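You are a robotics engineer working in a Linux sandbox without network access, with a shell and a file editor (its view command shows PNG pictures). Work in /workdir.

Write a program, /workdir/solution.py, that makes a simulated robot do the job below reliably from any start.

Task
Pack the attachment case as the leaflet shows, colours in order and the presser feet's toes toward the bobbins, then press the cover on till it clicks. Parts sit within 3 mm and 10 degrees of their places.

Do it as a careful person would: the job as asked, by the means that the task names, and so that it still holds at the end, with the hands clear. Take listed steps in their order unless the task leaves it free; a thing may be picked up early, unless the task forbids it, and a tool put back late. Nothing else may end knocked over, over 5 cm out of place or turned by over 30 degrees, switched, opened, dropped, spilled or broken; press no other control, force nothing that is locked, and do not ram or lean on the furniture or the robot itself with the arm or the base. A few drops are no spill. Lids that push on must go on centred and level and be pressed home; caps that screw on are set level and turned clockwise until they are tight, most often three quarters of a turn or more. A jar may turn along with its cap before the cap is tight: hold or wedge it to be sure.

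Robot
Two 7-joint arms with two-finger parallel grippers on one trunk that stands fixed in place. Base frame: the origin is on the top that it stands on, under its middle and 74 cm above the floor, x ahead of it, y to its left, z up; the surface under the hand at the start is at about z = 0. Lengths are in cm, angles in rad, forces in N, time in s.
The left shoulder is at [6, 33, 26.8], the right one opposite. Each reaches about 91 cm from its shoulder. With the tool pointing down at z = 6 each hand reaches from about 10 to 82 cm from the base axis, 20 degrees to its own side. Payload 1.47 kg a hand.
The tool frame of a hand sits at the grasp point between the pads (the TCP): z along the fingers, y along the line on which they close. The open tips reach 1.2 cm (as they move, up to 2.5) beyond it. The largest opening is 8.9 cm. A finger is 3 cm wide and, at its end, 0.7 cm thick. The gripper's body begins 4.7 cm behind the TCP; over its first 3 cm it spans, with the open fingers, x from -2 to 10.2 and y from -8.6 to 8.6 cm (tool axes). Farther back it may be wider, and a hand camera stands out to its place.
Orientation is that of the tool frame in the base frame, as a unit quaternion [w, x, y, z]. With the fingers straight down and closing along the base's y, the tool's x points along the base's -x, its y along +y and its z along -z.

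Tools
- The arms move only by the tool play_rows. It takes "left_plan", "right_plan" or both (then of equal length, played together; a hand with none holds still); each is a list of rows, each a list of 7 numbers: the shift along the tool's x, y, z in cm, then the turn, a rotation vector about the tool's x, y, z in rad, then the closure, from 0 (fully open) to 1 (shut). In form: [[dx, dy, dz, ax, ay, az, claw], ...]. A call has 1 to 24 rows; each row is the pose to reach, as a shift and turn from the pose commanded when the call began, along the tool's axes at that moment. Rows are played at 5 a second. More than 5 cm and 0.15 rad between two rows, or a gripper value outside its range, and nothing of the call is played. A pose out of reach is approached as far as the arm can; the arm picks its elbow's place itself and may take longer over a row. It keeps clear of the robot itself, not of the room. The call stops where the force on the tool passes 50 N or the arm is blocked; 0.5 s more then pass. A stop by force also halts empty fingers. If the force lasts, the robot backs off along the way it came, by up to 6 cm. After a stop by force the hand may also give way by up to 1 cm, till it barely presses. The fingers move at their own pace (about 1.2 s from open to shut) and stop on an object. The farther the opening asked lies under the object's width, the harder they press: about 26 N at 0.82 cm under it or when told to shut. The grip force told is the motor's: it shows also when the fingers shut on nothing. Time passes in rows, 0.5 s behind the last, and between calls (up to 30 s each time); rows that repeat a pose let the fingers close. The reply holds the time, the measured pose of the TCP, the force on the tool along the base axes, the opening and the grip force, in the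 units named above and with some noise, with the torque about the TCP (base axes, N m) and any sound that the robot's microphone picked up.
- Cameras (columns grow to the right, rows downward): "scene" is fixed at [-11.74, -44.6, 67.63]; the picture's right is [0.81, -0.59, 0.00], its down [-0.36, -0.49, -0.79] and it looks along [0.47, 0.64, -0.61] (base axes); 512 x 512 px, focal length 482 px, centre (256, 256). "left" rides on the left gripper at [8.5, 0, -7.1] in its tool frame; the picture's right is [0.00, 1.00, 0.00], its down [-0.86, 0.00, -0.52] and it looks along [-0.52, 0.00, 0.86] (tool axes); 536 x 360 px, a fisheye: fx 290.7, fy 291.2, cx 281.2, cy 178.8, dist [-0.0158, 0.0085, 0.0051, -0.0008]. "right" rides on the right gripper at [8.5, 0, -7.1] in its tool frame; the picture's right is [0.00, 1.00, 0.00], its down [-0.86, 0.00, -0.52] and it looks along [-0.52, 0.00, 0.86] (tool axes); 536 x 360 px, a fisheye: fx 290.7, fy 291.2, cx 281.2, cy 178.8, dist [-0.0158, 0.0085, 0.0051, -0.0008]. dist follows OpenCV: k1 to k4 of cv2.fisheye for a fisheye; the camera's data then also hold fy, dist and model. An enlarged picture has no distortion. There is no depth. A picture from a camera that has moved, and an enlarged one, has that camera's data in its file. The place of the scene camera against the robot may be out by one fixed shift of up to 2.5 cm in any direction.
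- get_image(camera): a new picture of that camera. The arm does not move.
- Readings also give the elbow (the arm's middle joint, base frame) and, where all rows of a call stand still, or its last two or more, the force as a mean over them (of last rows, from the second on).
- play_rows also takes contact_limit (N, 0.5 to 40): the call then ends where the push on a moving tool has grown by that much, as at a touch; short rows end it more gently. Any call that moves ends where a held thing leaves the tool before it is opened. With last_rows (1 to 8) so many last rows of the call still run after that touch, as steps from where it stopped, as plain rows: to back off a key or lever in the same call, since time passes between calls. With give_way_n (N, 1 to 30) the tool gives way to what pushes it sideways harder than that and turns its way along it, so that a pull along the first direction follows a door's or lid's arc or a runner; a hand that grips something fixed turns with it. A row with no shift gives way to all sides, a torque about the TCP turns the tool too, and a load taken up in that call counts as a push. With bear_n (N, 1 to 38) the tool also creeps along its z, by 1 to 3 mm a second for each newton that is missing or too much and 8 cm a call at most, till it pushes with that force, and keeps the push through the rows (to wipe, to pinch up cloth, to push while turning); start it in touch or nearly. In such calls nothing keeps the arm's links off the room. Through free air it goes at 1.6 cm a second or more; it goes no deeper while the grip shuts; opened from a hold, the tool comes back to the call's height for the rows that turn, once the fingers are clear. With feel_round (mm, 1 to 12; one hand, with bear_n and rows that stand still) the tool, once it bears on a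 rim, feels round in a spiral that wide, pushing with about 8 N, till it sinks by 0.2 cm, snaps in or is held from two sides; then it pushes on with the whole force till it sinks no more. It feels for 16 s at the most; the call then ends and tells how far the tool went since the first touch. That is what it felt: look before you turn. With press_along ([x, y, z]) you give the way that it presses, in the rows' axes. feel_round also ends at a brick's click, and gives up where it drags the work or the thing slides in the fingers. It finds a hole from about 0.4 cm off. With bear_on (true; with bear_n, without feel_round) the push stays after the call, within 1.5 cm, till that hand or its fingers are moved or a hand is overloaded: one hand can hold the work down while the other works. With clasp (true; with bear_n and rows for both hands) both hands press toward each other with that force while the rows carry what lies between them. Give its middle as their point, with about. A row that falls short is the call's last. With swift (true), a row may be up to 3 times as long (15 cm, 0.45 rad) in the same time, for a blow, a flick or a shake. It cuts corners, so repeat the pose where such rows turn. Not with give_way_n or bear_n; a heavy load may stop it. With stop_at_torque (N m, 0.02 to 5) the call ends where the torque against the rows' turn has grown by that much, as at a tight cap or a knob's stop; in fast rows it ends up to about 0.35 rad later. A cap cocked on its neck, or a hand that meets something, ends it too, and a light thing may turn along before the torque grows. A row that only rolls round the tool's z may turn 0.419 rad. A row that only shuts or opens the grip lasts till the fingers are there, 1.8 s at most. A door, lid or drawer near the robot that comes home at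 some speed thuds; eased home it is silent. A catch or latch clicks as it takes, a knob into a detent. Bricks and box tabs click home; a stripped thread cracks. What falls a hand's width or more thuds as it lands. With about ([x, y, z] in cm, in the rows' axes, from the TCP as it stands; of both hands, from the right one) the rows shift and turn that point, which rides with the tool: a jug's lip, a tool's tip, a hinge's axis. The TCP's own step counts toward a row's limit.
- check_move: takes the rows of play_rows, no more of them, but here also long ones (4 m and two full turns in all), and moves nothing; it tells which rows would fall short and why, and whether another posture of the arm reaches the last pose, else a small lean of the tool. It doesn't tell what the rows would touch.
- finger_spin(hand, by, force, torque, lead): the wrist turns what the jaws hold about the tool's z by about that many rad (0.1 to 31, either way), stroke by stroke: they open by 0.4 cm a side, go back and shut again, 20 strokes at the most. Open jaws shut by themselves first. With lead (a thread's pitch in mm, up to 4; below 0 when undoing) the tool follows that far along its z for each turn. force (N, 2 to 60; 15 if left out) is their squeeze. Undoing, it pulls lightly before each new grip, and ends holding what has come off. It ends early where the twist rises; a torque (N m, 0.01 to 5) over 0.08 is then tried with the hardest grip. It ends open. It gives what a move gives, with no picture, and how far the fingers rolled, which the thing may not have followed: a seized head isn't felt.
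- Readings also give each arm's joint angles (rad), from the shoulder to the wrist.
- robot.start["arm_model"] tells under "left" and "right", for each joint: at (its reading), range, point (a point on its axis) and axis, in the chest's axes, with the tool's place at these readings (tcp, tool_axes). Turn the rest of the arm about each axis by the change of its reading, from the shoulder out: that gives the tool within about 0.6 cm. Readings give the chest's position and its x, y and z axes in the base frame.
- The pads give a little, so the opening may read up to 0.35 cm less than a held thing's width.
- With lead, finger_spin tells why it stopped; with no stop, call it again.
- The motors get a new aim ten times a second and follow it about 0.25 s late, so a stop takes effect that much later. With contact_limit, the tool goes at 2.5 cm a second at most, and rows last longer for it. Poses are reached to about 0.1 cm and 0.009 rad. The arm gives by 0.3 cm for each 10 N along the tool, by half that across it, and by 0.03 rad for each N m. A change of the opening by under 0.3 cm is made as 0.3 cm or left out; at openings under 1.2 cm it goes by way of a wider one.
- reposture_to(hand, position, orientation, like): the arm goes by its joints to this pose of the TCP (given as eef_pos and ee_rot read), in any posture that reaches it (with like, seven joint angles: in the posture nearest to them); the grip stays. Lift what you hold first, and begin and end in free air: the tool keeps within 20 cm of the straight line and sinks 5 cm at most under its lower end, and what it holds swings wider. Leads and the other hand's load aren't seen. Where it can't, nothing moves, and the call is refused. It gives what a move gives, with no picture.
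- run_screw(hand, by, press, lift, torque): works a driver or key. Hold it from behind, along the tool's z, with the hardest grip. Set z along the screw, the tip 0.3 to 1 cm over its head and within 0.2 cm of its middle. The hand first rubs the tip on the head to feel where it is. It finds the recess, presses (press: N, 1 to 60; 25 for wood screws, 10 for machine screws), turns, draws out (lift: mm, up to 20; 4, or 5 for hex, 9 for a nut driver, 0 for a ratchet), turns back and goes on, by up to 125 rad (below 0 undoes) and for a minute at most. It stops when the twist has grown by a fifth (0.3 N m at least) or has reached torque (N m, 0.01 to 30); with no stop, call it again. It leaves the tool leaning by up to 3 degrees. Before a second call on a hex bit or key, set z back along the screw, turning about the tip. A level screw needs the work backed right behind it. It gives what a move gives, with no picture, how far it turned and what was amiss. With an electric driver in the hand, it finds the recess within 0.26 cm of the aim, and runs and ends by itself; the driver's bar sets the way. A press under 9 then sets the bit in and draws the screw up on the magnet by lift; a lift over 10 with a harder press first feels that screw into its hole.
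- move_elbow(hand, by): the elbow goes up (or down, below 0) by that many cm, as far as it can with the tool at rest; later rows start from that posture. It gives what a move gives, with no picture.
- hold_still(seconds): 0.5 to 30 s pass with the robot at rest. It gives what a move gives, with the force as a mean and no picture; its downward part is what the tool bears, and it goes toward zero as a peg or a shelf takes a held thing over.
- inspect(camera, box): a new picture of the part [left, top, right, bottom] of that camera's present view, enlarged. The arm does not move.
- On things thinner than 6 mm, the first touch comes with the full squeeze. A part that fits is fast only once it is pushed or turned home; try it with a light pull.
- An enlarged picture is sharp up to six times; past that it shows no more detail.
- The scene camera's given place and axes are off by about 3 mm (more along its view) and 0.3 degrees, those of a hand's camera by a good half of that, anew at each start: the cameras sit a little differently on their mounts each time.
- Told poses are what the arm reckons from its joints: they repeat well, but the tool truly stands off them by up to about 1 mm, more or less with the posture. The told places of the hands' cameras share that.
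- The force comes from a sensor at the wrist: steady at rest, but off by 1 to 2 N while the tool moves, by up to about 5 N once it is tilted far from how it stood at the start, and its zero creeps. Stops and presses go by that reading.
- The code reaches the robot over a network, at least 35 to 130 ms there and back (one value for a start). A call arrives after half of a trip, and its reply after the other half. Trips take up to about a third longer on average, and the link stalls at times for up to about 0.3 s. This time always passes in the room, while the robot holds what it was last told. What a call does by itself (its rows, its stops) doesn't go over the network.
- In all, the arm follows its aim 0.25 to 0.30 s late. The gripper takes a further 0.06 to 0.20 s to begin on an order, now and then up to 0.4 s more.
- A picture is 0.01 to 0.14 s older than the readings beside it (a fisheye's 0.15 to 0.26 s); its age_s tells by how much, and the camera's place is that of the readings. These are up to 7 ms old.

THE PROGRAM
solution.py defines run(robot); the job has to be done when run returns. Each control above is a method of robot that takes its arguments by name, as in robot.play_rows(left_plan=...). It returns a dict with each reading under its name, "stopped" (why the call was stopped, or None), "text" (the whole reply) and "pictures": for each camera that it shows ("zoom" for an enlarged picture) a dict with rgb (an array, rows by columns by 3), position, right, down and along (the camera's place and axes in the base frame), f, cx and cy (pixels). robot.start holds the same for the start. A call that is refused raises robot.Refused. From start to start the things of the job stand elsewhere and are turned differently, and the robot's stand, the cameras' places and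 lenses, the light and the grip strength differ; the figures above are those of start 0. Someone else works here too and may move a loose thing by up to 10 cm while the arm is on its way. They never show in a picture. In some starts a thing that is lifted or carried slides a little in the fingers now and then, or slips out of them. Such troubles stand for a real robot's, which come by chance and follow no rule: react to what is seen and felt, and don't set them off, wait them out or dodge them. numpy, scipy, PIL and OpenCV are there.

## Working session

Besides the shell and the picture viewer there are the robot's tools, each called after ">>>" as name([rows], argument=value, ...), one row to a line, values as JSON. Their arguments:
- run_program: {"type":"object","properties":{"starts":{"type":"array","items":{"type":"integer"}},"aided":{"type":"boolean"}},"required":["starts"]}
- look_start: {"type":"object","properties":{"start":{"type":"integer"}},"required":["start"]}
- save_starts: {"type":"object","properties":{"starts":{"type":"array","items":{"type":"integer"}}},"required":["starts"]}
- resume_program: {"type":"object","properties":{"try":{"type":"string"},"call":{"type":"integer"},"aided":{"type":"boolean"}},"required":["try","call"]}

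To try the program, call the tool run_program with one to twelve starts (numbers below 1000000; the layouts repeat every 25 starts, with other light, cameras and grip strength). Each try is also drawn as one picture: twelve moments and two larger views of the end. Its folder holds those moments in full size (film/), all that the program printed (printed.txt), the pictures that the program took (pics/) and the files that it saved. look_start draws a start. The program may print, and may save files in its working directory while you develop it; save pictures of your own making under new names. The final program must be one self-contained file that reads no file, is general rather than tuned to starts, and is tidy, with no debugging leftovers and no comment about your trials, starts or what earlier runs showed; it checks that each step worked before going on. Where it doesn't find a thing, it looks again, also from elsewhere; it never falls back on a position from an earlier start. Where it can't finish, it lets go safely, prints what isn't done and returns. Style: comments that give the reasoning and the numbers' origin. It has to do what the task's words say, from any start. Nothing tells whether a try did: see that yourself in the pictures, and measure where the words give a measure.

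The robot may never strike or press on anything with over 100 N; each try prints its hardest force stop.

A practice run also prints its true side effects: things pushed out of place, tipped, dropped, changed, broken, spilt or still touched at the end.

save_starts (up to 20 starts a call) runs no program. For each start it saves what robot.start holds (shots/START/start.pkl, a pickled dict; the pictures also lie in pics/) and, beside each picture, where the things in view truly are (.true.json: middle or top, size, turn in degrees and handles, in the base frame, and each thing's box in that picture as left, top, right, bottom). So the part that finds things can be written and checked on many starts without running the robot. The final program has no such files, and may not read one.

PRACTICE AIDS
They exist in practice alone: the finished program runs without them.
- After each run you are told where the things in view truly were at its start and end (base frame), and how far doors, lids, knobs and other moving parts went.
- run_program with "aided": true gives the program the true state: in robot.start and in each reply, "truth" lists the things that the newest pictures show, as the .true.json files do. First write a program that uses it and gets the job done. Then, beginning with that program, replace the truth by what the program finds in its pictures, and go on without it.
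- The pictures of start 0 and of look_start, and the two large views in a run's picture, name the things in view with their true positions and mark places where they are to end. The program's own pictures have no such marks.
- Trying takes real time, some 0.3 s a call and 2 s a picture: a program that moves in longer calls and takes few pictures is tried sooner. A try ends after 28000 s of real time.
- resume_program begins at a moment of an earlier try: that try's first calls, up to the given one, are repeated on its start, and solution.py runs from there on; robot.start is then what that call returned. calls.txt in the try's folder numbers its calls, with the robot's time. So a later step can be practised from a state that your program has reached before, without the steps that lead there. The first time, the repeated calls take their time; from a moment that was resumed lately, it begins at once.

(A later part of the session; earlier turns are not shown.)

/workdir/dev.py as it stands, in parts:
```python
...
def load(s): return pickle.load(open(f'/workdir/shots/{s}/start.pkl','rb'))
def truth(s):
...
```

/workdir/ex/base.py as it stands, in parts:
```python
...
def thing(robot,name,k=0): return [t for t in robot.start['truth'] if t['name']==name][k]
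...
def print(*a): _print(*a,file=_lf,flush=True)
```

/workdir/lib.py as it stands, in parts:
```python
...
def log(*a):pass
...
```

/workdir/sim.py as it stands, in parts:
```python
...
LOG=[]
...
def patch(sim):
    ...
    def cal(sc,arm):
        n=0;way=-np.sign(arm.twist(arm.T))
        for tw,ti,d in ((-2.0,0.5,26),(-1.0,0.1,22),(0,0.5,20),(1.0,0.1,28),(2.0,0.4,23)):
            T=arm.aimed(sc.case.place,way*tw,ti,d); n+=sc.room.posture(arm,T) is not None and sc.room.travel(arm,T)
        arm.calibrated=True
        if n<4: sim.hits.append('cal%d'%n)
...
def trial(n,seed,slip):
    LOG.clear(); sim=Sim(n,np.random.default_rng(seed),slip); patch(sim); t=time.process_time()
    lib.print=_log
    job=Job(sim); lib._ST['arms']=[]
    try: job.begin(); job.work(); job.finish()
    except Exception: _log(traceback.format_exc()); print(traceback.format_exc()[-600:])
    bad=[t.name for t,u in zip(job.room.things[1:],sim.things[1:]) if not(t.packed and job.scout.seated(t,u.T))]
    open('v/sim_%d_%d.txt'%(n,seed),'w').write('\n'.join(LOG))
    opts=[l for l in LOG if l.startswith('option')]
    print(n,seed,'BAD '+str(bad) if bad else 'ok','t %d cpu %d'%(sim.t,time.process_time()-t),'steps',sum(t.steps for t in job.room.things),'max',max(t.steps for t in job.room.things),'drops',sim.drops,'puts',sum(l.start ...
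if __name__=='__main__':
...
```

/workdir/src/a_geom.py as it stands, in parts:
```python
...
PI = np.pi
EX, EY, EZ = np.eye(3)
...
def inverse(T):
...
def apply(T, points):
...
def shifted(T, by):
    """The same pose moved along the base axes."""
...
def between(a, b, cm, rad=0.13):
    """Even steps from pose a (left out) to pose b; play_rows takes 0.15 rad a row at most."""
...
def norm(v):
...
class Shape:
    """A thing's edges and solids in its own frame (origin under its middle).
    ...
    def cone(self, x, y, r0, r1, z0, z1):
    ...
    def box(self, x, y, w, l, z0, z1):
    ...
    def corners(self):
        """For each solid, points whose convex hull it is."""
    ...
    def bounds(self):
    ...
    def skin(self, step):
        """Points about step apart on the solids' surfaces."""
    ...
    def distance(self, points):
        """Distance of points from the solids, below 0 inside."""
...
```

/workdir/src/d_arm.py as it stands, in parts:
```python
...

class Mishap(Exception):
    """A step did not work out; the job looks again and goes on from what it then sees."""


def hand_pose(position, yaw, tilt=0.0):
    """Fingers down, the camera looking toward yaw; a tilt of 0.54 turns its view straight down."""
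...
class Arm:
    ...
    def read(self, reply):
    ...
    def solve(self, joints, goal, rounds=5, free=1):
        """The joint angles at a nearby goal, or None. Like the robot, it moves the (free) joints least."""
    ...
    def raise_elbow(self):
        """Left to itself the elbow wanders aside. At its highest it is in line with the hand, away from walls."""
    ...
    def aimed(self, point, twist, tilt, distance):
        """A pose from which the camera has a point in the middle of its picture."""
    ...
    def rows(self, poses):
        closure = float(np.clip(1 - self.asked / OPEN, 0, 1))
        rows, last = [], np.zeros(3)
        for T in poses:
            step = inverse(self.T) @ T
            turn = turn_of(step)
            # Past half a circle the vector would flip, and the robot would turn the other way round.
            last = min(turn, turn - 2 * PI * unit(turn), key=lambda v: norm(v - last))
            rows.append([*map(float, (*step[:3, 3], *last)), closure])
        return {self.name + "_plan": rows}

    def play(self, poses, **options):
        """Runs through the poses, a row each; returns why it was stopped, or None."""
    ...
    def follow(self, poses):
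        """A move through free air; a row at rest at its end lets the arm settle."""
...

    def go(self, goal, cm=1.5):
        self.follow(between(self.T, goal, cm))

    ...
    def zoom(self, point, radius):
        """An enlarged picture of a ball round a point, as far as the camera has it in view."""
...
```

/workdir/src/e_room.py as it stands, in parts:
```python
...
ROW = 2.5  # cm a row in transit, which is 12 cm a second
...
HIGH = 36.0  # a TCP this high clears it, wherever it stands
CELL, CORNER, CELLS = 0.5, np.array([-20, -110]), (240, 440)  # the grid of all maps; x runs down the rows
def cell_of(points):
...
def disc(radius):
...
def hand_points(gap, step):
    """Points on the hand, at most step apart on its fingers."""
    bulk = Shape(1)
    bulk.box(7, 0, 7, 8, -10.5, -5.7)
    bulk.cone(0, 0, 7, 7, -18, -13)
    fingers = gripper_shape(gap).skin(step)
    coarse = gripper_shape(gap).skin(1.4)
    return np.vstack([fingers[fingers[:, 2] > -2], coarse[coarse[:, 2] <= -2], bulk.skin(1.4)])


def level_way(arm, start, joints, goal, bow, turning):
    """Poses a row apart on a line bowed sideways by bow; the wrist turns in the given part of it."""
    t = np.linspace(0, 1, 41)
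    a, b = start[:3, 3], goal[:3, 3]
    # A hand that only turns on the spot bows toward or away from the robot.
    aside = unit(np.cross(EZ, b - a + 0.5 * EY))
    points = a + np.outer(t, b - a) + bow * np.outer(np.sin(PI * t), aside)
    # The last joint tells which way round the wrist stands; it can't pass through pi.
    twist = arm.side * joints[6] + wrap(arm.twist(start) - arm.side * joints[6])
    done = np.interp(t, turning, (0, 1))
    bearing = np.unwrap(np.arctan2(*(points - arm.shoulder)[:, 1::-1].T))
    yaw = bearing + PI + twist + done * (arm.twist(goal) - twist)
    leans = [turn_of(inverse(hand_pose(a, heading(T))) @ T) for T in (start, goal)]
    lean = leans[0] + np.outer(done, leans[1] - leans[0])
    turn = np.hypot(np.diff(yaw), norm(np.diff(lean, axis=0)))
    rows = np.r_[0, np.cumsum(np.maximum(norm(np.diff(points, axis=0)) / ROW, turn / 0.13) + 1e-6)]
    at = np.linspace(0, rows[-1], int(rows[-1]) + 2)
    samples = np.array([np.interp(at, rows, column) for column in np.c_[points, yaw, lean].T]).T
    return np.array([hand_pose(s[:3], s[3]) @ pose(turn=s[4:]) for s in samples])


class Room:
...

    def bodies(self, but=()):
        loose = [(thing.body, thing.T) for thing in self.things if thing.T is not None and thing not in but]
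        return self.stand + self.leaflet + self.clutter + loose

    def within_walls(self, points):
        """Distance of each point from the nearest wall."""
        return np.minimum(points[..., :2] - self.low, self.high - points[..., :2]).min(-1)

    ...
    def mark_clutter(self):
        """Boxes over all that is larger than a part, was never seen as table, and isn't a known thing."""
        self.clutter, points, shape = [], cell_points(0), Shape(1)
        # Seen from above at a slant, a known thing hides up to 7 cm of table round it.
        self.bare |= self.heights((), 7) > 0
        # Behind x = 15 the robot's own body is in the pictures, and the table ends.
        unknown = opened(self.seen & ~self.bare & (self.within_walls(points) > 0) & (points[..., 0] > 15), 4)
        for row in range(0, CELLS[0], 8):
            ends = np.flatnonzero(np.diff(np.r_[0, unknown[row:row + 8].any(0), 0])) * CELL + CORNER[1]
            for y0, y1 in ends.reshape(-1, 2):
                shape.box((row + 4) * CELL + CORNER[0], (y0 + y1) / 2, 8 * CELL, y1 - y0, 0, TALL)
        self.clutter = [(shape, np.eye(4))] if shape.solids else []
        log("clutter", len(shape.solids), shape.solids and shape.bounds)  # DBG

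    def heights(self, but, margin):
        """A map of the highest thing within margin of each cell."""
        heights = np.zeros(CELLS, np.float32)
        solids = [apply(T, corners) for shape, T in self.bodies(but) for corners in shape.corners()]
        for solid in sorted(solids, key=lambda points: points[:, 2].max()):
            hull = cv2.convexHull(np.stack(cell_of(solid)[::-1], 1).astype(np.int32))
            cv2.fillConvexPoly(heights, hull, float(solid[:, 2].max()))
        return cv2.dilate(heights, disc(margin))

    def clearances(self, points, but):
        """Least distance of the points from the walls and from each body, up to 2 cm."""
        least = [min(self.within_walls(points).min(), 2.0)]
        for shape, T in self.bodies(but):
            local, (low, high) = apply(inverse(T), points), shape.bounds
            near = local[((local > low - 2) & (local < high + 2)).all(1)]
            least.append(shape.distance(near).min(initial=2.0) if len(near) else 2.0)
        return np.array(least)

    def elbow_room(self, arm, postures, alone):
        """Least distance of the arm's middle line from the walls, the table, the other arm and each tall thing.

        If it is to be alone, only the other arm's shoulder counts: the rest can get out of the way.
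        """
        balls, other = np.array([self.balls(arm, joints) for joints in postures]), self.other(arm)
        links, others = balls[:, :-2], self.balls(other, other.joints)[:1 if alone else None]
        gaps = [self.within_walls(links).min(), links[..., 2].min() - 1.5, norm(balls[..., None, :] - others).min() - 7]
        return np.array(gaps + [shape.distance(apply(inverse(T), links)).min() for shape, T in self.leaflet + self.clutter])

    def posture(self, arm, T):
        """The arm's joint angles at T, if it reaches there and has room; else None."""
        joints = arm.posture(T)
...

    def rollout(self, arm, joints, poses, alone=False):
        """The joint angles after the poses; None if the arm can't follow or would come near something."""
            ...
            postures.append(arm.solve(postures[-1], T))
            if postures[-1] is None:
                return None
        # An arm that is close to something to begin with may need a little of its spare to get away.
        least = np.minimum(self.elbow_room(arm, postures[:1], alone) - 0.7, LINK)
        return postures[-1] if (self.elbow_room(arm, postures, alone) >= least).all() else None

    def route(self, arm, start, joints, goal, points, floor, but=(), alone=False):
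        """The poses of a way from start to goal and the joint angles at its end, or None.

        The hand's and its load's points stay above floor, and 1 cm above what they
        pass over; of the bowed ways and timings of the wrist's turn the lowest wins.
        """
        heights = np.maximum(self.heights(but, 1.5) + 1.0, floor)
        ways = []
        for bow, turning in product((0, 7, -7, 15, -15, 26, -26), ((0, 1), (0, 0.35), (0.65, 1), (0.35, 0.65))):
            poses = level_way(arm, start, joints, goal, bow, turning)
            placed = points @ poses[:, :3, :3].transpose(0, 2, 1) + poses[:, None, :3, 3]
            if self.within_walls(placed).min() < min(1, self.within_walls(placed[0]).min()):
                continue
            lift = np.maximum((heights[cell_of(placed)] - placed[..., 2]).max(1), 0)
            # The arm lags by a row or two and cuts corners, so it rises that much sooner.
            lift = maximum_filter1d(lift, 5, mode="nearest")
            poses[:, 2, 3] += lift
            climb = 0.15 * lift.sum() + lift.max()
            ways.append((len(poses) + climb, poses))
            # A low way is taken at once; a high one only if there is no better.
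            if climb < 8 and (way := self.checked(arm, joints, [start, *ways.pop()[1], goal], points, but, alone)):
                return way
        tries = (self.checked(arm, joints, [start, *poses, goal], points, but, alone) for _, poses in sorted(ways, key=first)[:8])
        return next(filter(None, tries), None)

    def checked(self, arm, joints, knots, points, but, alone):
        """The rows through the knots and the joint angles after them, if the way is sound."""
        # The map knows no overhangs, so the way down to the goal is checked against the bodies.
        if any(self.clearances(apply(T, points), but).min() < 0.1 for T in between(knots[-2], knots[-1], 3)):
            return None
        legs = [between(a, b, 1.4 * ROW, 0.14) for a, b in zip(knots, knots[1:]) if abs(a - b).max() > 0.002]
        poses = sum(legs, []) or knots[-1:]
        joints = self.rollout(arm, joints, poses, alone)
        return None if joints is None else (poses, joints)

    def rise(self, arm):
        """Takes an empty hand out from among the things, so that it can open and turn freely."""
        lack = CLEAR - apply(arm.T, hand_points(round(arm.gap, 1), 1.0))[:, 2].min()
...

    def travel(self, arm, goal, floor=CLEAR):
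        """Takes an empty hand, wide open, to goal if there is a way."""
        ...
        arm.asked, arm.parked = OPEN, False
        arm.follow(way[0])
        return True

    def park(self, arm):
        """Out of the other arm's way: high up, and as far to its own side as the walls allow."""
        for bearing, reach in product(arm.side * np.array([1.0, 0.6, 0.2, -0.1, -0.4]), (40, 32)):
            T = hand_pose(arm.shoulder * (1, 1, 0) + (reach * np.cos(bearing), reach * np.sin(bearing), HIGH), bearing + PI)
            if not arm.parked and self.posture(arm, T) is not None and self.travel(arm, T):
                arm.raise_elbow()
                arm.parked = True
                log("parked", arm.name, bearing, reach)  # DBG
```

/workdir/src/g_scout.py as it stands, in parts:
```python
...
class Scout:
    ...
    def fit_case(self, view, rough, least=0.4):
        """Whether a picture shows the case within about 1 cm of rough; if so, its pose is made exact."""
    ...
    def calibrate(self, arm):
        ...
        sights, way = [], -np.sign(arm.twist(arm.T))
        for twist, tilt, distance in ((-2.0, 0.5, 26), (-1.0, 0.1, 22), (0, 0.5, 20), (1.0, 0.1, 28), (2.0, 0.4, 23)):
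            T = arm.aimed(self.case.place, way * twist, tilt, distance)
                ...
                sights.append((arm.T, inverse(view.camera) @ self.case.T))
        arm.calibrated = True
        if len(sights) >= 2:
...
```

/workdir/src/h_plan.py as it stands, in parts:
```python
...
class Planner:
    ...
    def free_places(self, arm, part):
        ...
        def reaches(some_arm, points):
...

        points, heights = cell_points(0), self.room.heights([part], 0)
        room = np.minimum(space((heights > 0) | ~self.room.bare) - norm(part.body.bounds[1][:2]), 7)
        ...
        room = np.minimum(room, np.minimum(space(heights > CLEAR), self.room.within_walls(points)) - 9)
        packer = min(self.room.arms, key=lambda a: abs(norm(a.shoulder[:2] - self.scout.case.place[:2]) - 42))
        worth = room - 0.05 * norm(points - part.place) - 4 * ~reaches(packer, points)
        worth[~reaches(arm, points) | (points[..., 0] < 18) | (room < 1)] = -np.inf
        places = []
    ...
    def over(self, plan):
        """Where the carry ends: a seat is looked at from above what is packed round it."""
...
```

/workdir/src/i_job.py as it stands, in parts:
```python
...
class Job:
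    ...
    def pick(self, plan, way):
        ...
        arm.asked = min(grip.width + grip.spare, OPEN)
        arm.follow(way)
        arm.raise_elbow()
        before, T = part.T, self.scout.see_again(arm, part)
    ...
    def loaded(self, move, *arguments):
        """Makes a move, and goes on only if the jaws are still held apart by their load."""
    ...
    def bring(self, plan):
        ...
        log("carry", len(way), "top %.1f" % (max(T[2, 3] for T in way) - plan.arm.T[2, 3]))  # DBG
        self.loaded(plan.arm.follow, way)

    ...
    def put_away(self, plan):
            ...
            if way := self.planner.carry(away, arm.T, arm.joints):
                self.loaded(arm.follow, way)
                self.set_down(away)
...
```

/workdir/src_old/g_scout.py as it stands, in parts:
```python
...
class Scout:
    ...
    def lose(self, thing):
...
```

```bash
cd /workdir && (timeout 550 python sim.py 0 0 $(seq 2 13) > v/s1.txt 2>&1 & timeout 550 python sim.py 0 0 $(seq 14 24) > v/s2.txt 2>&1; wait); cat v/s1.txt v/s2.txt | cut -c1-200
```

```text
2 0 ok t 243 cpu 5 steps 15 max 2 drops 0 puts 0 failopt 0 parks 2 j3 0.9 mis 0 
3 0 ok t 324 cpu 20 steps 20 max 2 drops 0 puts 5 failopt 2 parks 2 j3 1.7 mis 0 
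4 0 ok t 286 cpu 11 steps 18 max 2 drops 0 puts 3 failopt 0 parks 3 j3 1.0 mis 0 {'cal2'}
5 0 ok t 266 cpu 5 steps 15 max 2 drops 0 puts 0 failopt 4 parks 3 j3 0.9 mis 0 {'cal2'}
6 0 ok t 342 cpu 76 steps 21 max 4 drops 0 puts 4 failopt 3 parks 7 j3 1.0 mis 1 {'stand', 'views0', 'cal2'}
7 0 ok t 285 cpu 13 steps 17 max 2 drops 0 puts 2 failopt 0 parks 5 j3 1.0 mis 0 {'cal2'}
8 0 ok t 281 cpu 6 steps 16 max 2 drops 0 puts 1 failopt 0 parks 5 j3 1.1 mis 0 {'cal2'}
9 0 ok t 321 cpu 8 steps 17 max 2 drops 0 puts 2 failopt 0 parks 6 j3 1.3 mis 0 
10 0 ok t 270 cpu 9 steps 16 max 2 drops 0 puts 1 failopt 0 parks 4 j3 1.4 mis 0 
11 0 ok t 247 cpu 6 steps 16 max 2 drops 0 puts 1 failopt 0 parks 2 j3 1.0 mis 0 
12 0 ok t 273 cpu 5 steps 16 max 3 drops 0 puts 1 failopt 0 parks 3 j3 0.9 mis 0 
13 0 ok t 285 cpu 5 steps 15 max 2 drops 0 puts 0 failopt 0 parks 5 j3 1.0 mis 0 {'cal2'}
14 0 BAD ['cover', 'red bobbin', 'yellow bobbin'] t 494 cpu 41 steps 37 max 12 drops 0 puts 26 failopt 1 parks 5 j3 1.5 mis 0 {'stand'}
15 0 ok t 272 cpu 4 steps 15 max 2 drops 0 puts 0 failopt 0 parks 4 j3 1.3 mis 0 
16 0 ok t 285 cpu 7 steps 16 max 2 drops 0 puts 1 failopt 0 parks 5 j3 1.0 mis 0 {'cal2'}
17 0 ok t 246 cpu 6 steps 16 max 2 drops 0 puts 1 failopt 0 parks 2 j3 0.9 mis 0 
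18 0 ok t 282 cpu 7 steps 16 max 2 drops 0 puts 1 failopt 2 parks 4 j3 1.4 mis 0 
19 0 ok t 325 cpu 9 steps 17 max 2 drops 0 puts 2 failopt 0 parks 5 j3 1.0 mis 0 
20 0 ok t 269 cpu 5 steps 15 max 2 drops 0 puts 0 failopt 0 parks 4 j3 1.3 mis 0 
21 0 ok t 294 cpu 9 steps 18 max 2 drops 0 puts 3 failopt 0 parks 3 j3 1.6 mis 0 {'stand'}
22 0 ok t 284 cpu 5 steps 15 max 2 drops 0 puts 0 failopt 0 parks 6 j3 1.4 mis 0 
23 0 ok t 273 cpu 8 steps 17 max 2 drops 0 puts 2 failopt 0 parks 2 j3 0.8 mis 0 
24 0 ok t 295 cpu 13 steps 18 max 2 drops 0 puts 3 failopt 0 parks 3 j3 0.8 mis 0 {'cal2'}
```

```bash
cd /workdir && head -22 v/sim_14_0.txt | cut -c1-190; echo; grep -n -B6 -m1 HIT v/sim_14_0.txt | cut -c1-190; echo ---6; grep -n -A22 "== zip" v/sim_6_0.txt | head -50| cut -c1-190 | uniq -f1; echo ---21;  grep -n -B5 -m1 HIT v/sim_21_0.txt | cut -c1-190; python - <<'EOF'
from dev import *
for n in range(25):
    print(n,[t['centre'][:2] for t in truth(n) if t['name']=='attachment case'],end='; ')
EOF
```

```text
== red bobbin [26.2  -3.    0.45]
elbow right [-0.534 -0.569 -0.33   2.149 -0.176  1.538  0.192] [-1.    -0.528  0.   ]
parked right -1.0 32
elbow left [ 1.014 -0.6   -0.381  2.155 -0.211  1.554 -2.444] [ 0.462 -0.542  0.   ]
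elbow left [ 0.146 -0.884  0.332  3.     0.413  0.99  -1.304] [ 0.435 -0.854  0.   ]
elbow left [-0.136 -0.954  0.467  2.848  0.343  1.137  0.582] [ 0.364 -0.863  0.   ]
elbow left [ 0.14  -0.637  0.643  2.778  0.047  1.142  2.169] [ 0.782 -0.513  0.   ]
option left red bobbin cost 1.6 w 2.09 1.4 lean 0.00 put -0.00 twists -2.06 -2.00 goal [28.5 -5.   0. ] 6 39
elbow left [ 2.19   0.2   -1.116  2.439  0.304  0.636 -2.29 ] [1.059 0.085 0.   ]
gripped 1.985526914480566 [0. 0. 0.] [0. 0. 0.]
carry 6 top 2.0
set down [ 0.     0.    -0.113] lean 0.00 fall -0.11
== red bobbin [28.5  -5.    0.45]
option left red bobbin cost 1.3 w 2.09 1.4 lean 0.00 put -0.00 twists -2.00 -2.00 goal [28.5 -5.   0. ] 4 6
gripped 1.9855269144805674 [0. 0. 0.] [0. 0. 0.]
carry 4 top 2.0
set down [ 0.     0.    -0.113] lean 0.00 fall -0.11
== red bobbin [28.5  -5.    0.45]
option left red bobbin cost 1.3 w 2.09 1.4 lean 0.00 put -0.00 twists -2.00 -2.00 goal [28.5 -5.   0. ] 4 6
gripped 1.9855269144805683 [0. 0. 0.] [0. 0. 0.]
carry 4 top 2.0
set down [ 0.     0.    -0.113] lean 0.00 fall -0.11

142-elbow right [ 0.148 -0.819 -0.704  2.116 -0.496  1.693  0.557] [-1.    -0.528  0.   ]
143-parked right -1.0 32
144-option left zip foot cost 4.6 w 1.00 1.4 lean 0.50 put -0.50 twists -0.18 0.03 goal [29.   6.5  0. ] 35 51
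145-elbow left [ 0.742 -1.209  1.318  2.895  0.838  1.588 -0.89 ] [ 1.854 -0.471  0.   ]
146-gripped 0.9000000000000014 [0. 0. 0.] [0. 0. 0.]
147-carry 35 top 35.0
148:HIT stand
---6
47:== zip foot [ 9.8 -4.4  1.2]
48-elbow right [ 0.769 -0.009  0.417  2.423  0.007  0.727 -0.391] [ 1.185 -0.007  0.   ]
49-option right zip foot cost 6.0 w 0.80 1.4 lean 0.00 put 0.00 twists -1.96 -1.19 goal [25.8 16.2  1.2] 38 40
50-elbow right [ 0.973 -0.382  0.522  2.862  0.318  0.639  1.729] [ 1.434 -0.341  0.   ]
51-gripped 0.7000000000000017 [-0.  0.  0.] [0. 0. 0.]
52-carry 38 top 45.1
53-probe zip foot short -0.02 side [0. 0.] [0. 0. 0.]
54-== gliding foot [ 14.4 -14.1   1.2]
55-elbow right [ 0.576 -0.828 -0.998  1.878 -0.68   1.747  0.626] [-1.   -0.26  0.  ]
56-parked right -1.0 40
57-elbow left [ 0.476 -0.425  0.434  2.745  0.272  0.703 -0.203] [ 0.887 -0.393  0.   ]
58-option left gliding foot cost 3.3 w 1.00 1.4 lean 0.00 put 0.00 twists -1.42 -0.81 goal [25.8 12.6  1.2] 29 27
59-gripped 0.9000000000000002 [-0.  0.  0.] [0. 0. 0.]
60-carry 29 top 26.3
61-probe gliding foot short -0.02 side [0. 0.] [0. 0. 0.]
62-== hemming foot [ 35.8 -23.2   1.2]
63-option left hemming foot cost 2.7 w 1.00 1.4 lean 0.00 put 0.00 twists -0.41 -0.72 goal [25.8  9.   1.2] 17 17
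64-gripped 0.9000000000000009 [-0.  0.  0.] [0. 0. 0.]
65-carry 17 top 4.2
66-probe hemming foot short -0.02 side [0. 0.] [0. 0. 0.]
67-== bobbin case [37.6  -9.7   0.79]
68-option left bobbin case cost 1.3 w 2.30 1.4 lean 0.00 put 0.00 twists -1.75 0.07 goal [21.7  1.1  1.2] 16 12
69-gripped 2.1997693385923784 [0. 0. 0.] [0. 0. 0.]
---21
31-== blue bobbin [ 15.5  -28.7    0.45]
32-option right blue bobbin cost 4.6 w 2.09 1.4 lean 0.50 put -0.50 twists 0.01 -0.00 goal [ 31.5 -51.    0. ] 35 27
33-elbow right [ 0.132 -0.496  0.345  2.973  0.157  1.15  -0.141] [ 0.431 -0.473  0.   ]
34-gripped 1.9853483666020533 [ 0.  0. -0.] [0. 0. 0.]
35-carry 35 top 35.0
36:HIT stand
0 [[36.0, 23.5]]; 1 [[36.0, 23.5]]; 2 [[36.0, 23.5]]; 3 [[31.0, -11.5]]; 4 [[31.0, 18.5]]; 5 [[31.0, 23.5]]; 6 []; 7 [[36.0, 23.5]]; 8 [[31.0, 18.5]]; 9 [[26.0, 3.5]]; 10 [[36.0, 23.5]]; 11 [[36.0, 23.5]]; 12 []; 13 [[31.0, 18.5]]; 14 [[26.0, 23.5]]; 15 [[36.0, 23.5]]; 16 [[31.0, 18.5]]; 17 [[36.0, 23.5]]; 18 [[36.0, 23.5]]; 19 [[31.0, 18.5]]; 20 [[36.0, 18.5]]; 21 [[36.0, -16.5]]; 22 [[36.0, 23.5]]; 23 [[36.0, -16.5]]; 24 [[26.0, 8.5]]; 
```

```bash
cd /workdir && cat > ed.py <<'EOF'
def sub(path, old, new, count=1):
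    path='/workdir/src/'+path
    s=open(path).read()
    assert old in s, (path, old)
    open(path,'w').write(s.replace(old,new,count))
def span(path, a, b, new):
    """replace from the start of a up to the start of b"""
    path='/workdir/src/'+path
    s=open(path).read()
    i=s.index(a); j=len(s) if b is None else s.index(b,i+1)
    open(path,'w').write(s[:i]+new+s[j:])
EOF
python - <<'EOF'
from ed import *
sub('e_room.py','''    """Points on the hand, at most step apart on its fingers."""
    bulk = Shape(1)
    bulk.box(7, 0, 7, 8, -10.5, -5.7)
    bulk.cone(0, 0, 7, 7, -18, -13)
''','''    """Points on the hand, its camera and the wrist, at most step apart on the fingers."""
    bulk = Shape(1)
    bulk.box(7, 0, 7, 8, -10.5, -5.7)
    bulk.cone(0, 0, 5, 5, -22, -13)
''')
sub('e_room.py','coarse[coarse[:, 2] <= -2], bulk.skin(1.4)])','coarse[coarse[:, 2] <= -2], bulk.skin(1.8)])')
span('e_room.py','    def bodies(self','    def within_walls','''    def fixed(self):
        return self.stand + self.leaflet + self.clutter

    def loose(self, but=()):
        return [(thing.body, thing.T) for thing in self.things if thing.T is not None and thing not in but]

''')
sub('e_room.py','self.bare |= self.heights((), 7) > 0','self.bare |= heights_of(self.fixed() + self.loose(), 7) > 0')
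span('e_room.py','    def heights(self','    def posture(self','''    def clearances(self, points, but):
        """Least distance of the points from the walls and from each body, up to 2 cm."""
        return np.array([min(self.within_walls(points).min(), 2.0)]
                        + [distances(body, points).min() for body in self.fixed() + self.loose(but)])

    def elbow_room(self, arm, postures, alone):
        """Least distance of the arm's middle line from the walls, the table, the other arm and each tall thing.

        If it is to be alone, only the other arm's shoulder counts: the rest can get out of the way.
        """
        balls, other = np.array([self.balls(arm, joints) for joints in postures]), self.other(arm)
        links, others = balls[:, :-2], self.balls(other, other.joints)[:1 if alone else None]
        # The last five balls are the wrist and the hand, which are slimmer than the arm.
        apart = norm(balls[..., None, :] - others).min((0, 2)) - np.where(np.arange(balls.shape[1]) < balls.shape[1] - 5, 7, 4.5)
        gaps = [self.within_walls(links).min(), links[..., 2].min() - 1.5, apart.min()]
        return np.array(gaps + [shape.distance(apply(inverse(T), links)).min() for shape, T in self.leaflet + self.clutter])

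''')
span('e_room.py','    def route(self','    def rise(self','''    def route(self, arm, start, joints, goal, points, floor, but=(), alone=False):
        """The poses of a way from start to goal and the joint angles at its end, or None.

        The hand's and its load's points stay above floor, and 1 cm above the loose things that they
        pass over. Of the bowed ways and the timings of the wrist's turn the shortest and lowest wins.
        """
        heights = np.maximum(heights_of(self.loose(but), 1.5) + 1.0, floor)
        ways = []
        for bow, turning in product((0, 7, -7, 15, -15, 26, -26), ((0, 1), (0, 0.35), (0.65, 1), (0.35, 0.65))):
            poses = level_way(arm, start, joints, goal, bow, turning)
            placed = apply_each(poses, points)
            lack = np.maximum((heights[cell_of(placed)] - placed[..., 2]).max(1), 0)
            for least in (0, 10, 28):
                # The arm lags by a row or two and cuts corners, so it rises that much sooner.
                lift = maximum_filter1d(np.maximum(lack, least - placed[..., 2].min(1)), 5, mode="nearest")
                if least == 0 or least > max(floor, placed[..., 2].min()):
                    ways.append((len(poses) + 0.15 * lift.sum() + lift.max(), poses, lift))
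        ways = (rows_through([start, *(shifted(T, z * EZ) for T, z in zip(poses, lift)), goal])
                for _, poses, lift in sorted(ways, key=first))
        for rows in islice((rows for rows in ways if self.hand_passes([start] + rows, points, but)), 10):
            end = self.rollout(arm, joints, rows, alone)
            if end is not None:
                return rows, end
        return None

    def hand_passes(self, poses, points, but):
        """Whether the points keep 1 cm from walls and fixed things; less only near an end that is closer."""
        poses = np.array(poses)
        placed = apply_each(poses, points)
        free = np.min([self.within_walls(placed)] + [distances(body, placed) for body in self.fixed()], axis=(0, 2))
        ends = [free[i] - 0.1 + 0.1 * norm(poses[:, :3, 3] - poses[i, :3, 3]) for i in (0, -1)]
        if (free < np.minimum(np.minimum(*ends), 1.0)).any():
            return False
        # The last rows come down among the loose things.
        return all(distances(body, placed[-3:]).min() > 0.1 for body in self.loose(but))

''')
sub('e_room.py','''def level_way(''','''def heights_of(bodies, margin):
    """A map of the highest of the (shape, pose) pairs within margin of each cell."""
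    heights = np.zeros(CELLS, np.float32)
    solids = [apply(T, corners) for shape, T in bodies for corners in shape.corners()]
    for solid in sorted(solids, key=lambda points: points[:, 2].max()):
        hull = cv2.convexHull(np.stack(cell_of(solid)[::-1], 1).astype(np.int32))
        cv2.fillConvexPoly(heights, hull, float(solid[:, 2].max()))
    return cv2.dilate(heights, disc(margin))


def distances(body, points):
    """Distance of each point from a (shape, pose) pair, up to 2 cm."""
    shape, T = body
    local, result = apply(inverse(T), points), np.full(points.shape[:-1], 2.0)
    near = ((local > shape.bounds[0] - 2) & (local < shape.bounds[1] + 2)).all(-1)
    if near.any():
        result[near] = np.minimum(shape.distance(local[near]), 2.0)
    return result


def apply_each(poses, points):
    return points @ poses[:, :3, :3].transpose(0, 2, 1) + poses[:, None, :3, 3]


def rows_through(knots):
    legs = [between(a, b, 1.4 * ROW, 0.14) for a, b in zip(knots, knots[1:]) if abs(a - b).max() > 0.002]
    return sum(legs, []) or knots[-1:]


def level_way(''')
sub('h_plan.py','self.room.heights([part], 0)','heights_of(self.room.fixed() + self.room.loose([part]), 0)')
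span('h_plan.py','        packer = min(','        worth[~reaches(arm','''        over_seat = apply(self.scout.case.T @ part.seat, part.pinch + 2 * EZ)
        packers = [a for a in self.room.arms if self.room.posture(a, a.over(over_seat, 0, 0)) is not None]
        worth = room - 0.05 * norm(points - part.place) - 8 * ~np.any([reaches(a, points) for a in packers], 0)
''')
span('g_scout.py','        for twist, tilt, distance in ((-2.0','        arm.calibrated = True','''        for twist, tilt, distance in ((-2.2, 0.5, 26), (-1.1, 0.1, 22), (0, 0.5, 20), (1.1, 0.1, 28), (2.2, 0.4, 23)):
            # A case that is far off or very near is in reach only with another tilt.
            poses = (arm.aimed(self.case.place, way * twist, t, distance) for t in (tilt, -0.15, 0.9))
            if any(self.room.posture(arm, T) is not None and self.room.travel(arm, T) for T in poses):
                view = arm.zoom(self.case.place, 13)
                if not self.fit_case(view, self.case.T):
                    self.case.lose()
                    raise Mishap("the case is not where it was")
                sights.append((arm.T, inverse(view.camera) @ self.case.T))
''')
s=open('sim.py').read()
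a=s.index("        for tw,ti,d in ((-2.0"); b=s.index("        arm.calibrated=True")
s=s[:a]+'''        for tw,ti,d in ((-2.2,0.5,26),(-1.1,0.1,22),(0,0.5,20),(1.1,0.1,28),(2.2,0.4,23)):
            n+=any(sc.room.posture(arm,T) is not None and sc.room.travel(arm,T) for T in (arm.aimed(sc.case.place,way*tw,t,d) for t in (ti,-0.15,0.9)))
'''+s[b:]
s=s.replace("'j3 %.1f'%sim.maxj3,","'j3 %.1f'%sim.maxj3,'top',max(float(l.split()[-1]) for l in LOG if l.startswith('carry')),")
open('sim.py','w').write(s)
EOF
(timeout 550 python sim.py 0 0 1 3 4 6 7 9 10 12 > v/s1.txt 2>&1 & timeout 550 python sim.py 0 0 14 16 18 19 21 23 24 > v/s2.txt 2>&1; wait); cat v/s1.txt v/s2.txt | cut -c1-200
```

```text
1 0 ok t 285 cpu 9 steps 16 max 2 drops 0 puts 1 failopt 0 parks 5 j3 1.1 top 7.1 mis 0 
3 0 ok t 335 cpu 25 steps 19 max 2 drops 0 puts 4 failopt 6 parks 6 j3 1.5 top 10.4 mis 0 
4 0 ok t 287 cpu 13 steps 18 max 2 drops 0 puts 3 failopt 0 parks 3 j3 0.8 top 7.1 mis 0 
6 0 ok t 312 cpu 19 steps 18 max 2 drops 0 puts 3 failopt 10 parks 6 j3 1.5 top 7.1 mis 0 
7 0 ok t 289 cpu 19 steps 17 max 2 drops 0 puts 2 failopt 4 parks 5 j3 1.3 top 7.2 mis 0 
9 0 ok t 298 cpu 9 steps 16 max 2 drops 0 puts 1 failopt 0 parks 6 j3 1.3 top 7.4 mis 0 
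10 0 ok t 270 cpu 12 steps 16 max 2 drops 0 puts 1 failopt 0 parks 4 j3 1.4 top 7.0 mis 0 
12 0 ok t 269 cpu 8 steps 16 max 3 drops 0 puts 1 failopt 0 parks 3 j3 1.0 top 7.0 mis 0 
14 0 ok t 289 cpu 11 steps 17 max 2 drops 0 puts 2 failopt 0 parks 3 j3 1.0 top 7.3 mis 0 
16 0 ok t 268 cpu 8 steps 16 max 2 drops 0 puts 1 failopt 0 parks 3 j3 1.0 top 7.3 mis 0 
18 0 ok t 280 cpu 9 steps 16 max 2 drops 0 puts 1 failopt 2 parks 4 j3 1.4 top 7.3 mis 0 
19 0 ok t 313 cpu 11 steps 18 max 3 drops 0 puts 2 failopt 0 parks 5 j3 1.0 top 7.1 mis 1 
```

```bash
cd /workdir && grep -B3 -A3 MISHAP v/sim_19_0.txt | cut -c1-170; timeout -s INT 100 python sim.py 0 0 21 2>&1 | tail -22 | cut -c1-170
```

```text
option right seam guide cost 2.3 w 1.20 1.4 lean 0.45 put 0.45 twists -0.19 0.00 goal [27.5 -1.   0. ] 21 13
gripped 1.0999999999999994 [ 0. -0. -0.] [0. 0. 0.]
seam guide: no way was found to carry it
MISHAP seam guide no way was found to carry it
set down [-0.042  0.001 -0.106] lean 0.00 fall -0.11
== seam guide False
elbow right [ 2.061 -0.29  -0.834  2.645 -0.972  0.807  1.992] [ 1.214 -0.203  0.   ]
                        ^^^^^^^^^^^^^^^^^^^^^^^^^^^^^^^^^^^^^^^^^^^^^^^^^^^^^^^^^^^^^^^^^
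  File "/workdir/src/h_plan.py", line 213, in choose
    self.scout.activate(plan.arm)
    ~~~~~~~~~~~~~~~~~~~^^^^^^^^^^
  File "/workdir/src/g_scout.py", line 58, in activate
    self.room.park(self.room.other(arm))
    ~~~~~~~~~~~~~~^^^^^^^^^^^^^^^^^^^^^^
  File "/workdir/src/e_room.py", line 248, in park
    if not arm.parked and self.posture(arm, T) is not None and self.travel(arm, T):
                          ~~~~~~~~~~~~^^^^^^^^
  File "/workdir/src/e_room.py", line 177, in posture
    joints = arm.posture(T)
  File "/workdir/src/d_arm.py", line 96, in posture
    return self.solve(np.clip(guess, -2.9, 2.9), T, 20, np.arange(7) != 2)
           ~~~~~~~~~~^^^^^^^^^^^^^^^^^^^^^^^^^^^^^^^^^^^^^^^^^^^^^^^^^^^^^
  File "/workdir/src/d_arm.py", line 83, in solve
    T, pivots, axes = self.chain(joints)
                      ~~~~~~~~~~^^^^^^^^
  File "/workdir/src/d_arm.py", line 71, in chain
    R = R @ cv2.Rodrigues(self.axes[i] * angle)[0]
            ~~~~~~~~~~~~~^^^^^^^^^^^^^^^^^^^^^^
KeyboardInterrupt
```

```bash
cd /workdir && sed -i 's/    except Exception: _log(traceback.format_exc())/    except BaseException: _log(traceback.format_exc())/' sim.py && python - <<'EOF'
from ed import *
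sub('e_room.py','''                return rows, end
        return None
''','''                return rows, end
            log("rollout failed", self.why)  # DBG
        log("no route", arm.name, start[:3, 3].round(1), goal[:3, 3].round(1), joints)  # DBG
        return None
''')
sub('e_room.py','''            if postures[-1] is None:
                return None
''','''            if postures[-1] is None:
                self.why = ("ik", len(postures), len(poses), postures[-2].round(2))  # DBG
                return None
''')
sub('e_room.py','''        return postures[-1] if (self.elbow_room''','''        self.why = ("room", self.elbow_room(arm, postures, alone).round(1), least.round(1))  # DBG
        return postures[-1] if (self.elbow_room''')
EOF
timeout -s INT 40 python sim.py 0 0 21 >/dev/null 2>&1; grep -n -m1 -B16 -A4 "no route" v/sim_21_0.txt | cut -c1-190;  timeout -s INT 60 python sim.py 0 0 19 >/dev/null 2>&1; grep  -B6 -m1 MISHAP v/sim_19_0.txt | cut -c1-190
```

```text
7-elbow left [ 0.672  0.552  0.669  1.904 -0.452  0.84  -1.827] [1.274 0.446 0.   ]
8-gripped 1.9855269144805652 [ 0.  0. -0.] [0. 0. 0.]
9-carry 14 top 4.6
10-probe red bobbin short -0.02 side [0. 0.] [0. 0. 0.]
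11-== yellow bobbin [ 44.2  -30.4    0.45]
12-elbow left [ 1.327  0.236 -0.313  2.122  0.1    0.797 -1.142] [1.025 0.226 0.   ]
13-rollout failed ('room', array([ 7.1, 24.4, 28.6, 23.3]), array([8.5, 8.5, 8.5, 8.5]))
14-rollout failed ('room', array([ 7.1, 24.4, 28.5, 23.3]), array([8.5, 8.5, 8.5, 8.5]))
15-rollout failed ('room', array([ 3.1, 24.4, 28.6, 25.8]), array([8.5, 8.5, 8.5, 8.5]))
16-rollout failed ('room', array([ 8.5, 24.4, 28.6, 18.2]), array([8.5, 8.5, 8.5, 8.5]))
17-rollout failed ('room', array([ 3.1, 24.4, 28.5, 25.8]), array([8.5, 8.5, 8.5, 8.5]))
18-rollout failed ('room', array([ 8.5, 24.4, 28.5, 18.2]), array([8.5, 8.5, 8.5, 8.5]))
19-rollout failed ('room', array([ 6.6, 24.4, 28.6, 23.3]), array([8.5, 8.5, 8.5, 8.5]))
20-rollout failed ('room', array([ 2.9, 24.4, 28.6, 25.8]), array([8.5, 8.5, 8.5, 8.5]))
21-rollout failed ('room', array([ 6.6, 24.4, 28.5, 23.3]), array([8.5, 8.5, 8.5, 8.5]))
22-rollout failed ('room', array([ 2.9, 24.4, 28.5, 25.8]), array([8.5, 8.5, 8.5, 8.5]))
23:no route left [31.5 -9.  11. ] [45.8 29.  36. ] [ 1.025  0.226  0.     2.123 -0.     0.792 -1.069]
24-rollout failed ('room', array([ 4.1, 24.4, 28.6, 25.8]), array([8.5, 8.5, 8.5, 8.5]))
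25-rollout failed ('room', array([ 4.1, 24.4, 28.5, 25.8]), array([8.5, 8.5, 8.5, 8.5]))
26-rollout failed ('room', array([ 0.5, 24.4, 28.6, 25.8]), array([8.5, 8.5, 8.5, 8.5]))
27-rollout failed ('room', array([ 5.3, 24.4, 28.6, 20.9]), array([8.5, 8.5, 8.5, 8.5]))
rollout failed ('ik', 17, 17, array([ 2.48,  0.05, -1.5 ,  2.85, -0.47, -0.18,  0.4 ]))
option right seam guide cost 2.3 w 1.20 1.4 lean 0.45 put 0.45 twists -0.19 0.00 goal [27.5 -1.   0. ] 21 13
gripped 1.0999999999999994 [ 0. -0. -0.] [0. 0. 0.]
rollout failed ('ik', 18, 17, array([ 2.34,  0.16, -1.56,  2.78, -1.2 , -0.26,  1.06]))
rollout failed ('ik', 17, 17, array([ 2.36,  0.07, -1.44,  2.82, -0.74, -0.19,  0.62]))
seam guide: no way was found to carry it
MISHAP seam guide no way was found to carry it
```

```bash
cd /workdir && python - <<'EOF'
from ed import *
sub('d_arm.py','''

class Mishap''','''WANDER = 0.6  # rad of the third joint at which a long move halts to raise the elbow again


class Mishap''')
sub('d_arm.py','''    def go(self''','''    def sweep(self, poses):
        """A long move, in legs after each of which the elbow is raised."""
        while poses:
            joints, rows = self.joints, 0
            while rows < len(poses) and (rows < 4 or joints is None or abs(joints[2]) < WANDER):
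                joints, rows = joints if joints is None else self.solve(joints, poses[rows]), rows + 1
            self.follow(poses[:rows])
            poses = poses[rows:]
            if poses:
                self.raise_elbow()

    def go(self''')
span('e_room.py','        for T in poses:\n            postures.append','        # An arm that is close','''        for T in poses:
            joints = arm.solve(postures[-1], T)
            if joints is None:
                self.why = ("ik", len(postures), len(poses), postures[-1].round(2))  # DBG
                return None
            postures.append(joints)
            if abs(joints[2]) > WANDER and (raised := arm.posture(T)) is not None:
                postures.append(raised)
''')
sub('e_room.py','''        arm.follow(way[0])
        return True''','''        arm.sweep(way[0])
        return True''')
span('e_room.py','    def park(self',None,'''    def park(self, arm):
        """Out of the other arm's way: high up, and as far to its own side as the walls allow."""
        for bearing, reach in () if arm.parked else product(arm.side * np.array([1.0, 0.6, 0.2, -0.1, -0.4]), (40, 32)):
            T = hand_pose(arm.shoulder * (1, 1, 0) + (reach * np.cos(bearing), reach * np.sin(bearing), HIGH), bearing + PI)
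            if self.posture(arm, T) is not None and self.travel(arm, T):
                arm.raise_elbow()
                log("parked", arm.name, bearing, reach)  # DBG
                break
        arm.parked = True
''')
sub('i_job.py','''        arm.follow(way)
        arm.raise_elbow()''','''        arm.sweep(way)
        arm.raise_elbow()''')
sub('i_job.py','self.loaded(plan.arm.follow, way)','self.loaded(plan.arm.sweep, way)')
sub('i_job.py','self.loaded(arm.follow, way)','self.loaded(arm.sweep, way)')
EOF
(timeout -s INT 250 python sim.py 0 0 21 23 24 19 > v/s1.txt 2>&1 & timeout -s INT 250 python sim.py 0 0 3 6 7 9 14 > v/s2.txt 2>&1; wait); cat v/s1.txt v/s2.txt | cut -c1-200; grep -c elbow v/sim_{21,3,6}_0.txt
```

```text
21 0 BAD ['cover', 'yellow bobbin', 'green bobbin', 'blue bobbin', 'zip foot'] t 652 cpu 37 steps 58 max 12 drops 0 puts 27 failopt 2 parks 4 j3 0.7 top 4.6 mis 24 {'cal1'}
23 0 ok t 291 cpu 15 steps 17 max 2 drops 0 puts 2 failopt 8 parks 4 j3 0.7 top 7.1 mis 0 
24 0 ok t 284 cpu 16 steps 18 max 2 drops 0 puts 3 failopt 0 parks 3 j3 0.6 top 7.3 mis 0 
19 0 ok t 307 cpu 12 steps 17 max 2 drops 0 puts 2 failopt 0 parks 5 j3 0.7 top 7.1 mis 0 
3 0 ok t 337 cpu 28 steps 19 max 2 drops 0 puts 4 failopt 6 parks 6 j3 0.7 top 10.4 mis 0 
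6 0 ok t 306 cpu 19 steps 18 max 2 drops 0 puts 3 failopt 8 parks 4 j3 0.7 top 7.1 mis 0 
7 0 ok t 290 cpu 20 steps 17 max 2 drops 0 puts 2 failopt 4 parks 5 j3 0.7 top 7.2 mis 0 
9 0 ok t 300 cpu 10 steps 16 max 2 drops 0 puts 1 failopt 0 parks 6 j3 0.8 top 7.4 mis 0 
14 0 ok t 289 cpu 13 steps 17 max 2 drops 0 puts 2 failopt 0 parks 3 j3 0.7 top 7.3 mis 0 
v/sim_21_0.txt:52
v/sim_3_0.txt:38
v/sim_6_0.txt:25
```

```bash
cd /workdir && grep -v "rollout failed" v/sim_21_0.txt | head -42 | cut -c1-160; grep -m3 -B2 "no route" v/sim_21_0.txt | cut -c1-160; python - <<'EOF'
from dev import *
for n in (21,23,3):
    print([(t['name'],t['centre'],t['yaw']) for t in truth(n) if t['name'] in('case leaflet','clear cover')], load(n)['left_elbow'], load(n)['left_eef_pos'])
EOF
```

```text
== red bobbin [ 21.9  -19.1    0.45]
elbow right [-1.075 -0.471  0.432  2.063  0.19   1.515  2.442] [-0.501 -0.416  0.   ]
elbow right [-0.244 -0.334 -0.62   1.929 -0.193  1.49   0.178] [-1.   -0.26  0.  ]
parked right -1.0 40
elbow left [ 1.728  0.329 -0.718  2.104  0.125  0.483  0.383] [1.026 0.252 0.   ]
option left red bobbin cost 0.6 w 2.10 1.4 lean 0.00 put 0.00 twists -2.13 -1.07 goal [31.5 -9.   1.6] 14 41
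elbow left [ 0.628  0.481  0.618  1.783 -0.329  0.983 -1.913] [1.161 0.405 0.   ]
gripped 1.9855269144805652 [0. 0. 0.] [0. 0. 0.]
carry 14 top 4.6
probe red bobbin short -0.02 side [0. 0.] [0. 0. 0.]
== yellow bobbin [ 44.2  -30.4    0.45]
elbow left [ 1.278  0.232 -0.262  2.122  0.083  0.796 -1.129] [1.025 0.226 0.   ]
no route left [31.5 -9.  11. ] [45.8 29.  36. ] [ 1.025  0.226  0.     2.123 -0.     0.792 -1.069]
no route left [31.5 -9.  11. ] [37.8 29.8 36. ] [ 1.025  0.226  0.     2.123 -0.     0.792 -1.069]
no route left [31.5 -9.  11. ] [42.8 17.4 36. ] [ 1.025  0.226  0.     2.123 -0.     0.792 -1.069]
no route right [ 27.6 -66.7  36. ] [ 33.4 -17.9  16.9] [-1.    -0.26   0.     1.933  0.     1.469  0.   ]
no route right [ 27.6 -66.7  36. ] [ 42.3 -13.1  15.5] [-1.    -0.26   0.     1.933  0.     1.469  0.   ]
no route right [ 27.6 -66.7  36. ] [ 37.5 -15.7  13.2] [-1.    -0.26   0.     1.933  0.     1.469  0.   ]
no route right [ 27.6 -66.7  36. ] [ 40.  -14.3  12.4] [-1.    -0.26   0.     1.933  0.     1.469  0.   ]
no route right [ 27.6 -66.7  36. ] [ 38.9 -14.9  10.9] [-1.    -0.26   0.     1.933  0.     1.469  0.   ]
no route right [ 27.6 -66.7  36. ] [ 39.7 -14.5  18.6] [-1.    -0.26   0.     1.933  0.     1.469  0.   ]
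elbow right [-0.412 -0.344  0.622  2.354  0.201  1.198 -0.18 ] [ 0.265 -0.277  0.   ]
no route right [ 43.4 -12.4  17. ] [ 34.4 -17.4  14.2] [ 0.383  0.038  0.121  2.144 -0.005  1.11   0.004]
no route right [ 43.4 -12.4  17. ] [ 40.6 -14.   13.2] [ 0.383  0.038  0.121  2.144 -0.005  1.11   0.004]
option right yellow bobbin cost 4.9 w 2.10 1.4 lean 0.00 put 0.00 twists -0.35 0.90 goal [ 31.5 -12.6   1.6] 18 11
gripped 1.985739335240162 [0. 0. 0.] [0. 0. 0.]
no route right [ 44.2 -30.4   3.9] [ 31.5 -12.6   7.3] [ 0.154  0.097 -0.083  2.567  0.017  0.479  0.335]
yellow bobbin: no way was found to carry it
MISHAP yellow bobbin no way was found to carry it
set down [ 0.     0.    -0.112] lean 0.00 fall -0.11
== yellow bobbin False
elbow right [ 0.077 -0.078 -0.273  2.497  0.101  0.668 -1.083] [-0.195 -0.072  0.   ]
study views 2
== yellow bobbin [ 45.   -40.5    0.45]
option right yellow bobbin cost 0.7 w 2.10 1.4 lean 0.00 put 0.00 twists 0.00 0.90 goal [ 31.5 -12.6   1.6] 17 11
gripped 1.9857393352401647 [0. 0. 0.] [0. 0. 0.]
no route right [ 45.  -40.5   3.9] [ 31.5 -12.6   7.3] [-0.284  0.134  0.092  2.516 -0.026  0.493  0.019]
yellow bobbin: no way was found to carry it
MISHAP yellow bobbin no way was found to carry it
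set down [ 0.     0.    -0.112] lean 0.00 fall -0.11
== yellow bobbin False
study views 2
rollout failed ('room', array([ 6.6, 24.4, 28.5, 23.3]), array([8.5, 8.5, 8.5, 8.5]))
rollout failed ('room', array([ 2.9, 24.4, 28.5, 25.8]), array([8.5, 8.5, 8.5, 8.5]))
no route left [31.5 -9.  11. ] [45.8 29.  36. ] [ 1.025  0.226  0.     2.123 -0.     0.792 -1.069]
--
rollout failed ('room', array([ 3.2, 24.4, 28.6, 25.8]), array([8.5, 8.5, 8.5, 8.5]))
rollout failed ('room', array([-4.9, 24.4, 28.6, 25.8]), array([8.5, 8.5, 8.5, 8.5]))
no route left [31.5 -9.  11. ] [37.8 29.8 36. ] [ 1.025  0.226  0.     2.123 -0.     0.792 -1.069]
--
rollout failed ('room', array([ 7.2, 24.4, 28.5, 25.3]), array([8.5, 8.5, 8.5, 8.5]))
rollout failed ('room', array([ 3.8, 24.4, 28.5, 25.8]), array([8.5, 8.5, 8.5, 8.5]))
no route left [31.5 -9.  11. ] [42.8 17.4 36. ] [ 1.025  0.226  0.     2.123 -0.     0.792 -1.069]
[('clear cover', [19.9, 7.2, 3.5], 11.0), ('case leaflet', [57.3, -0.3, 13.3], -84.0)] [11.99, 26.09, 55.1] [38.47, -7.35, 32.02]
[('clear cover', [18.1, 9.8, 3.5], 15.0), ('case leaflet', [60.2, -7.6, 13.3], -90.0)] [16.38, 23.41, 52.99] [45.62, -7.65, 25.71]
[('clear cover', [20.0, 14.5, 3.5], 23.0), ('case leaflet', [52.8, -6.6, 13.3], -83.0)] [16.3, 23.51, 53.1] [45.68, -7.23, 24.6]
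```

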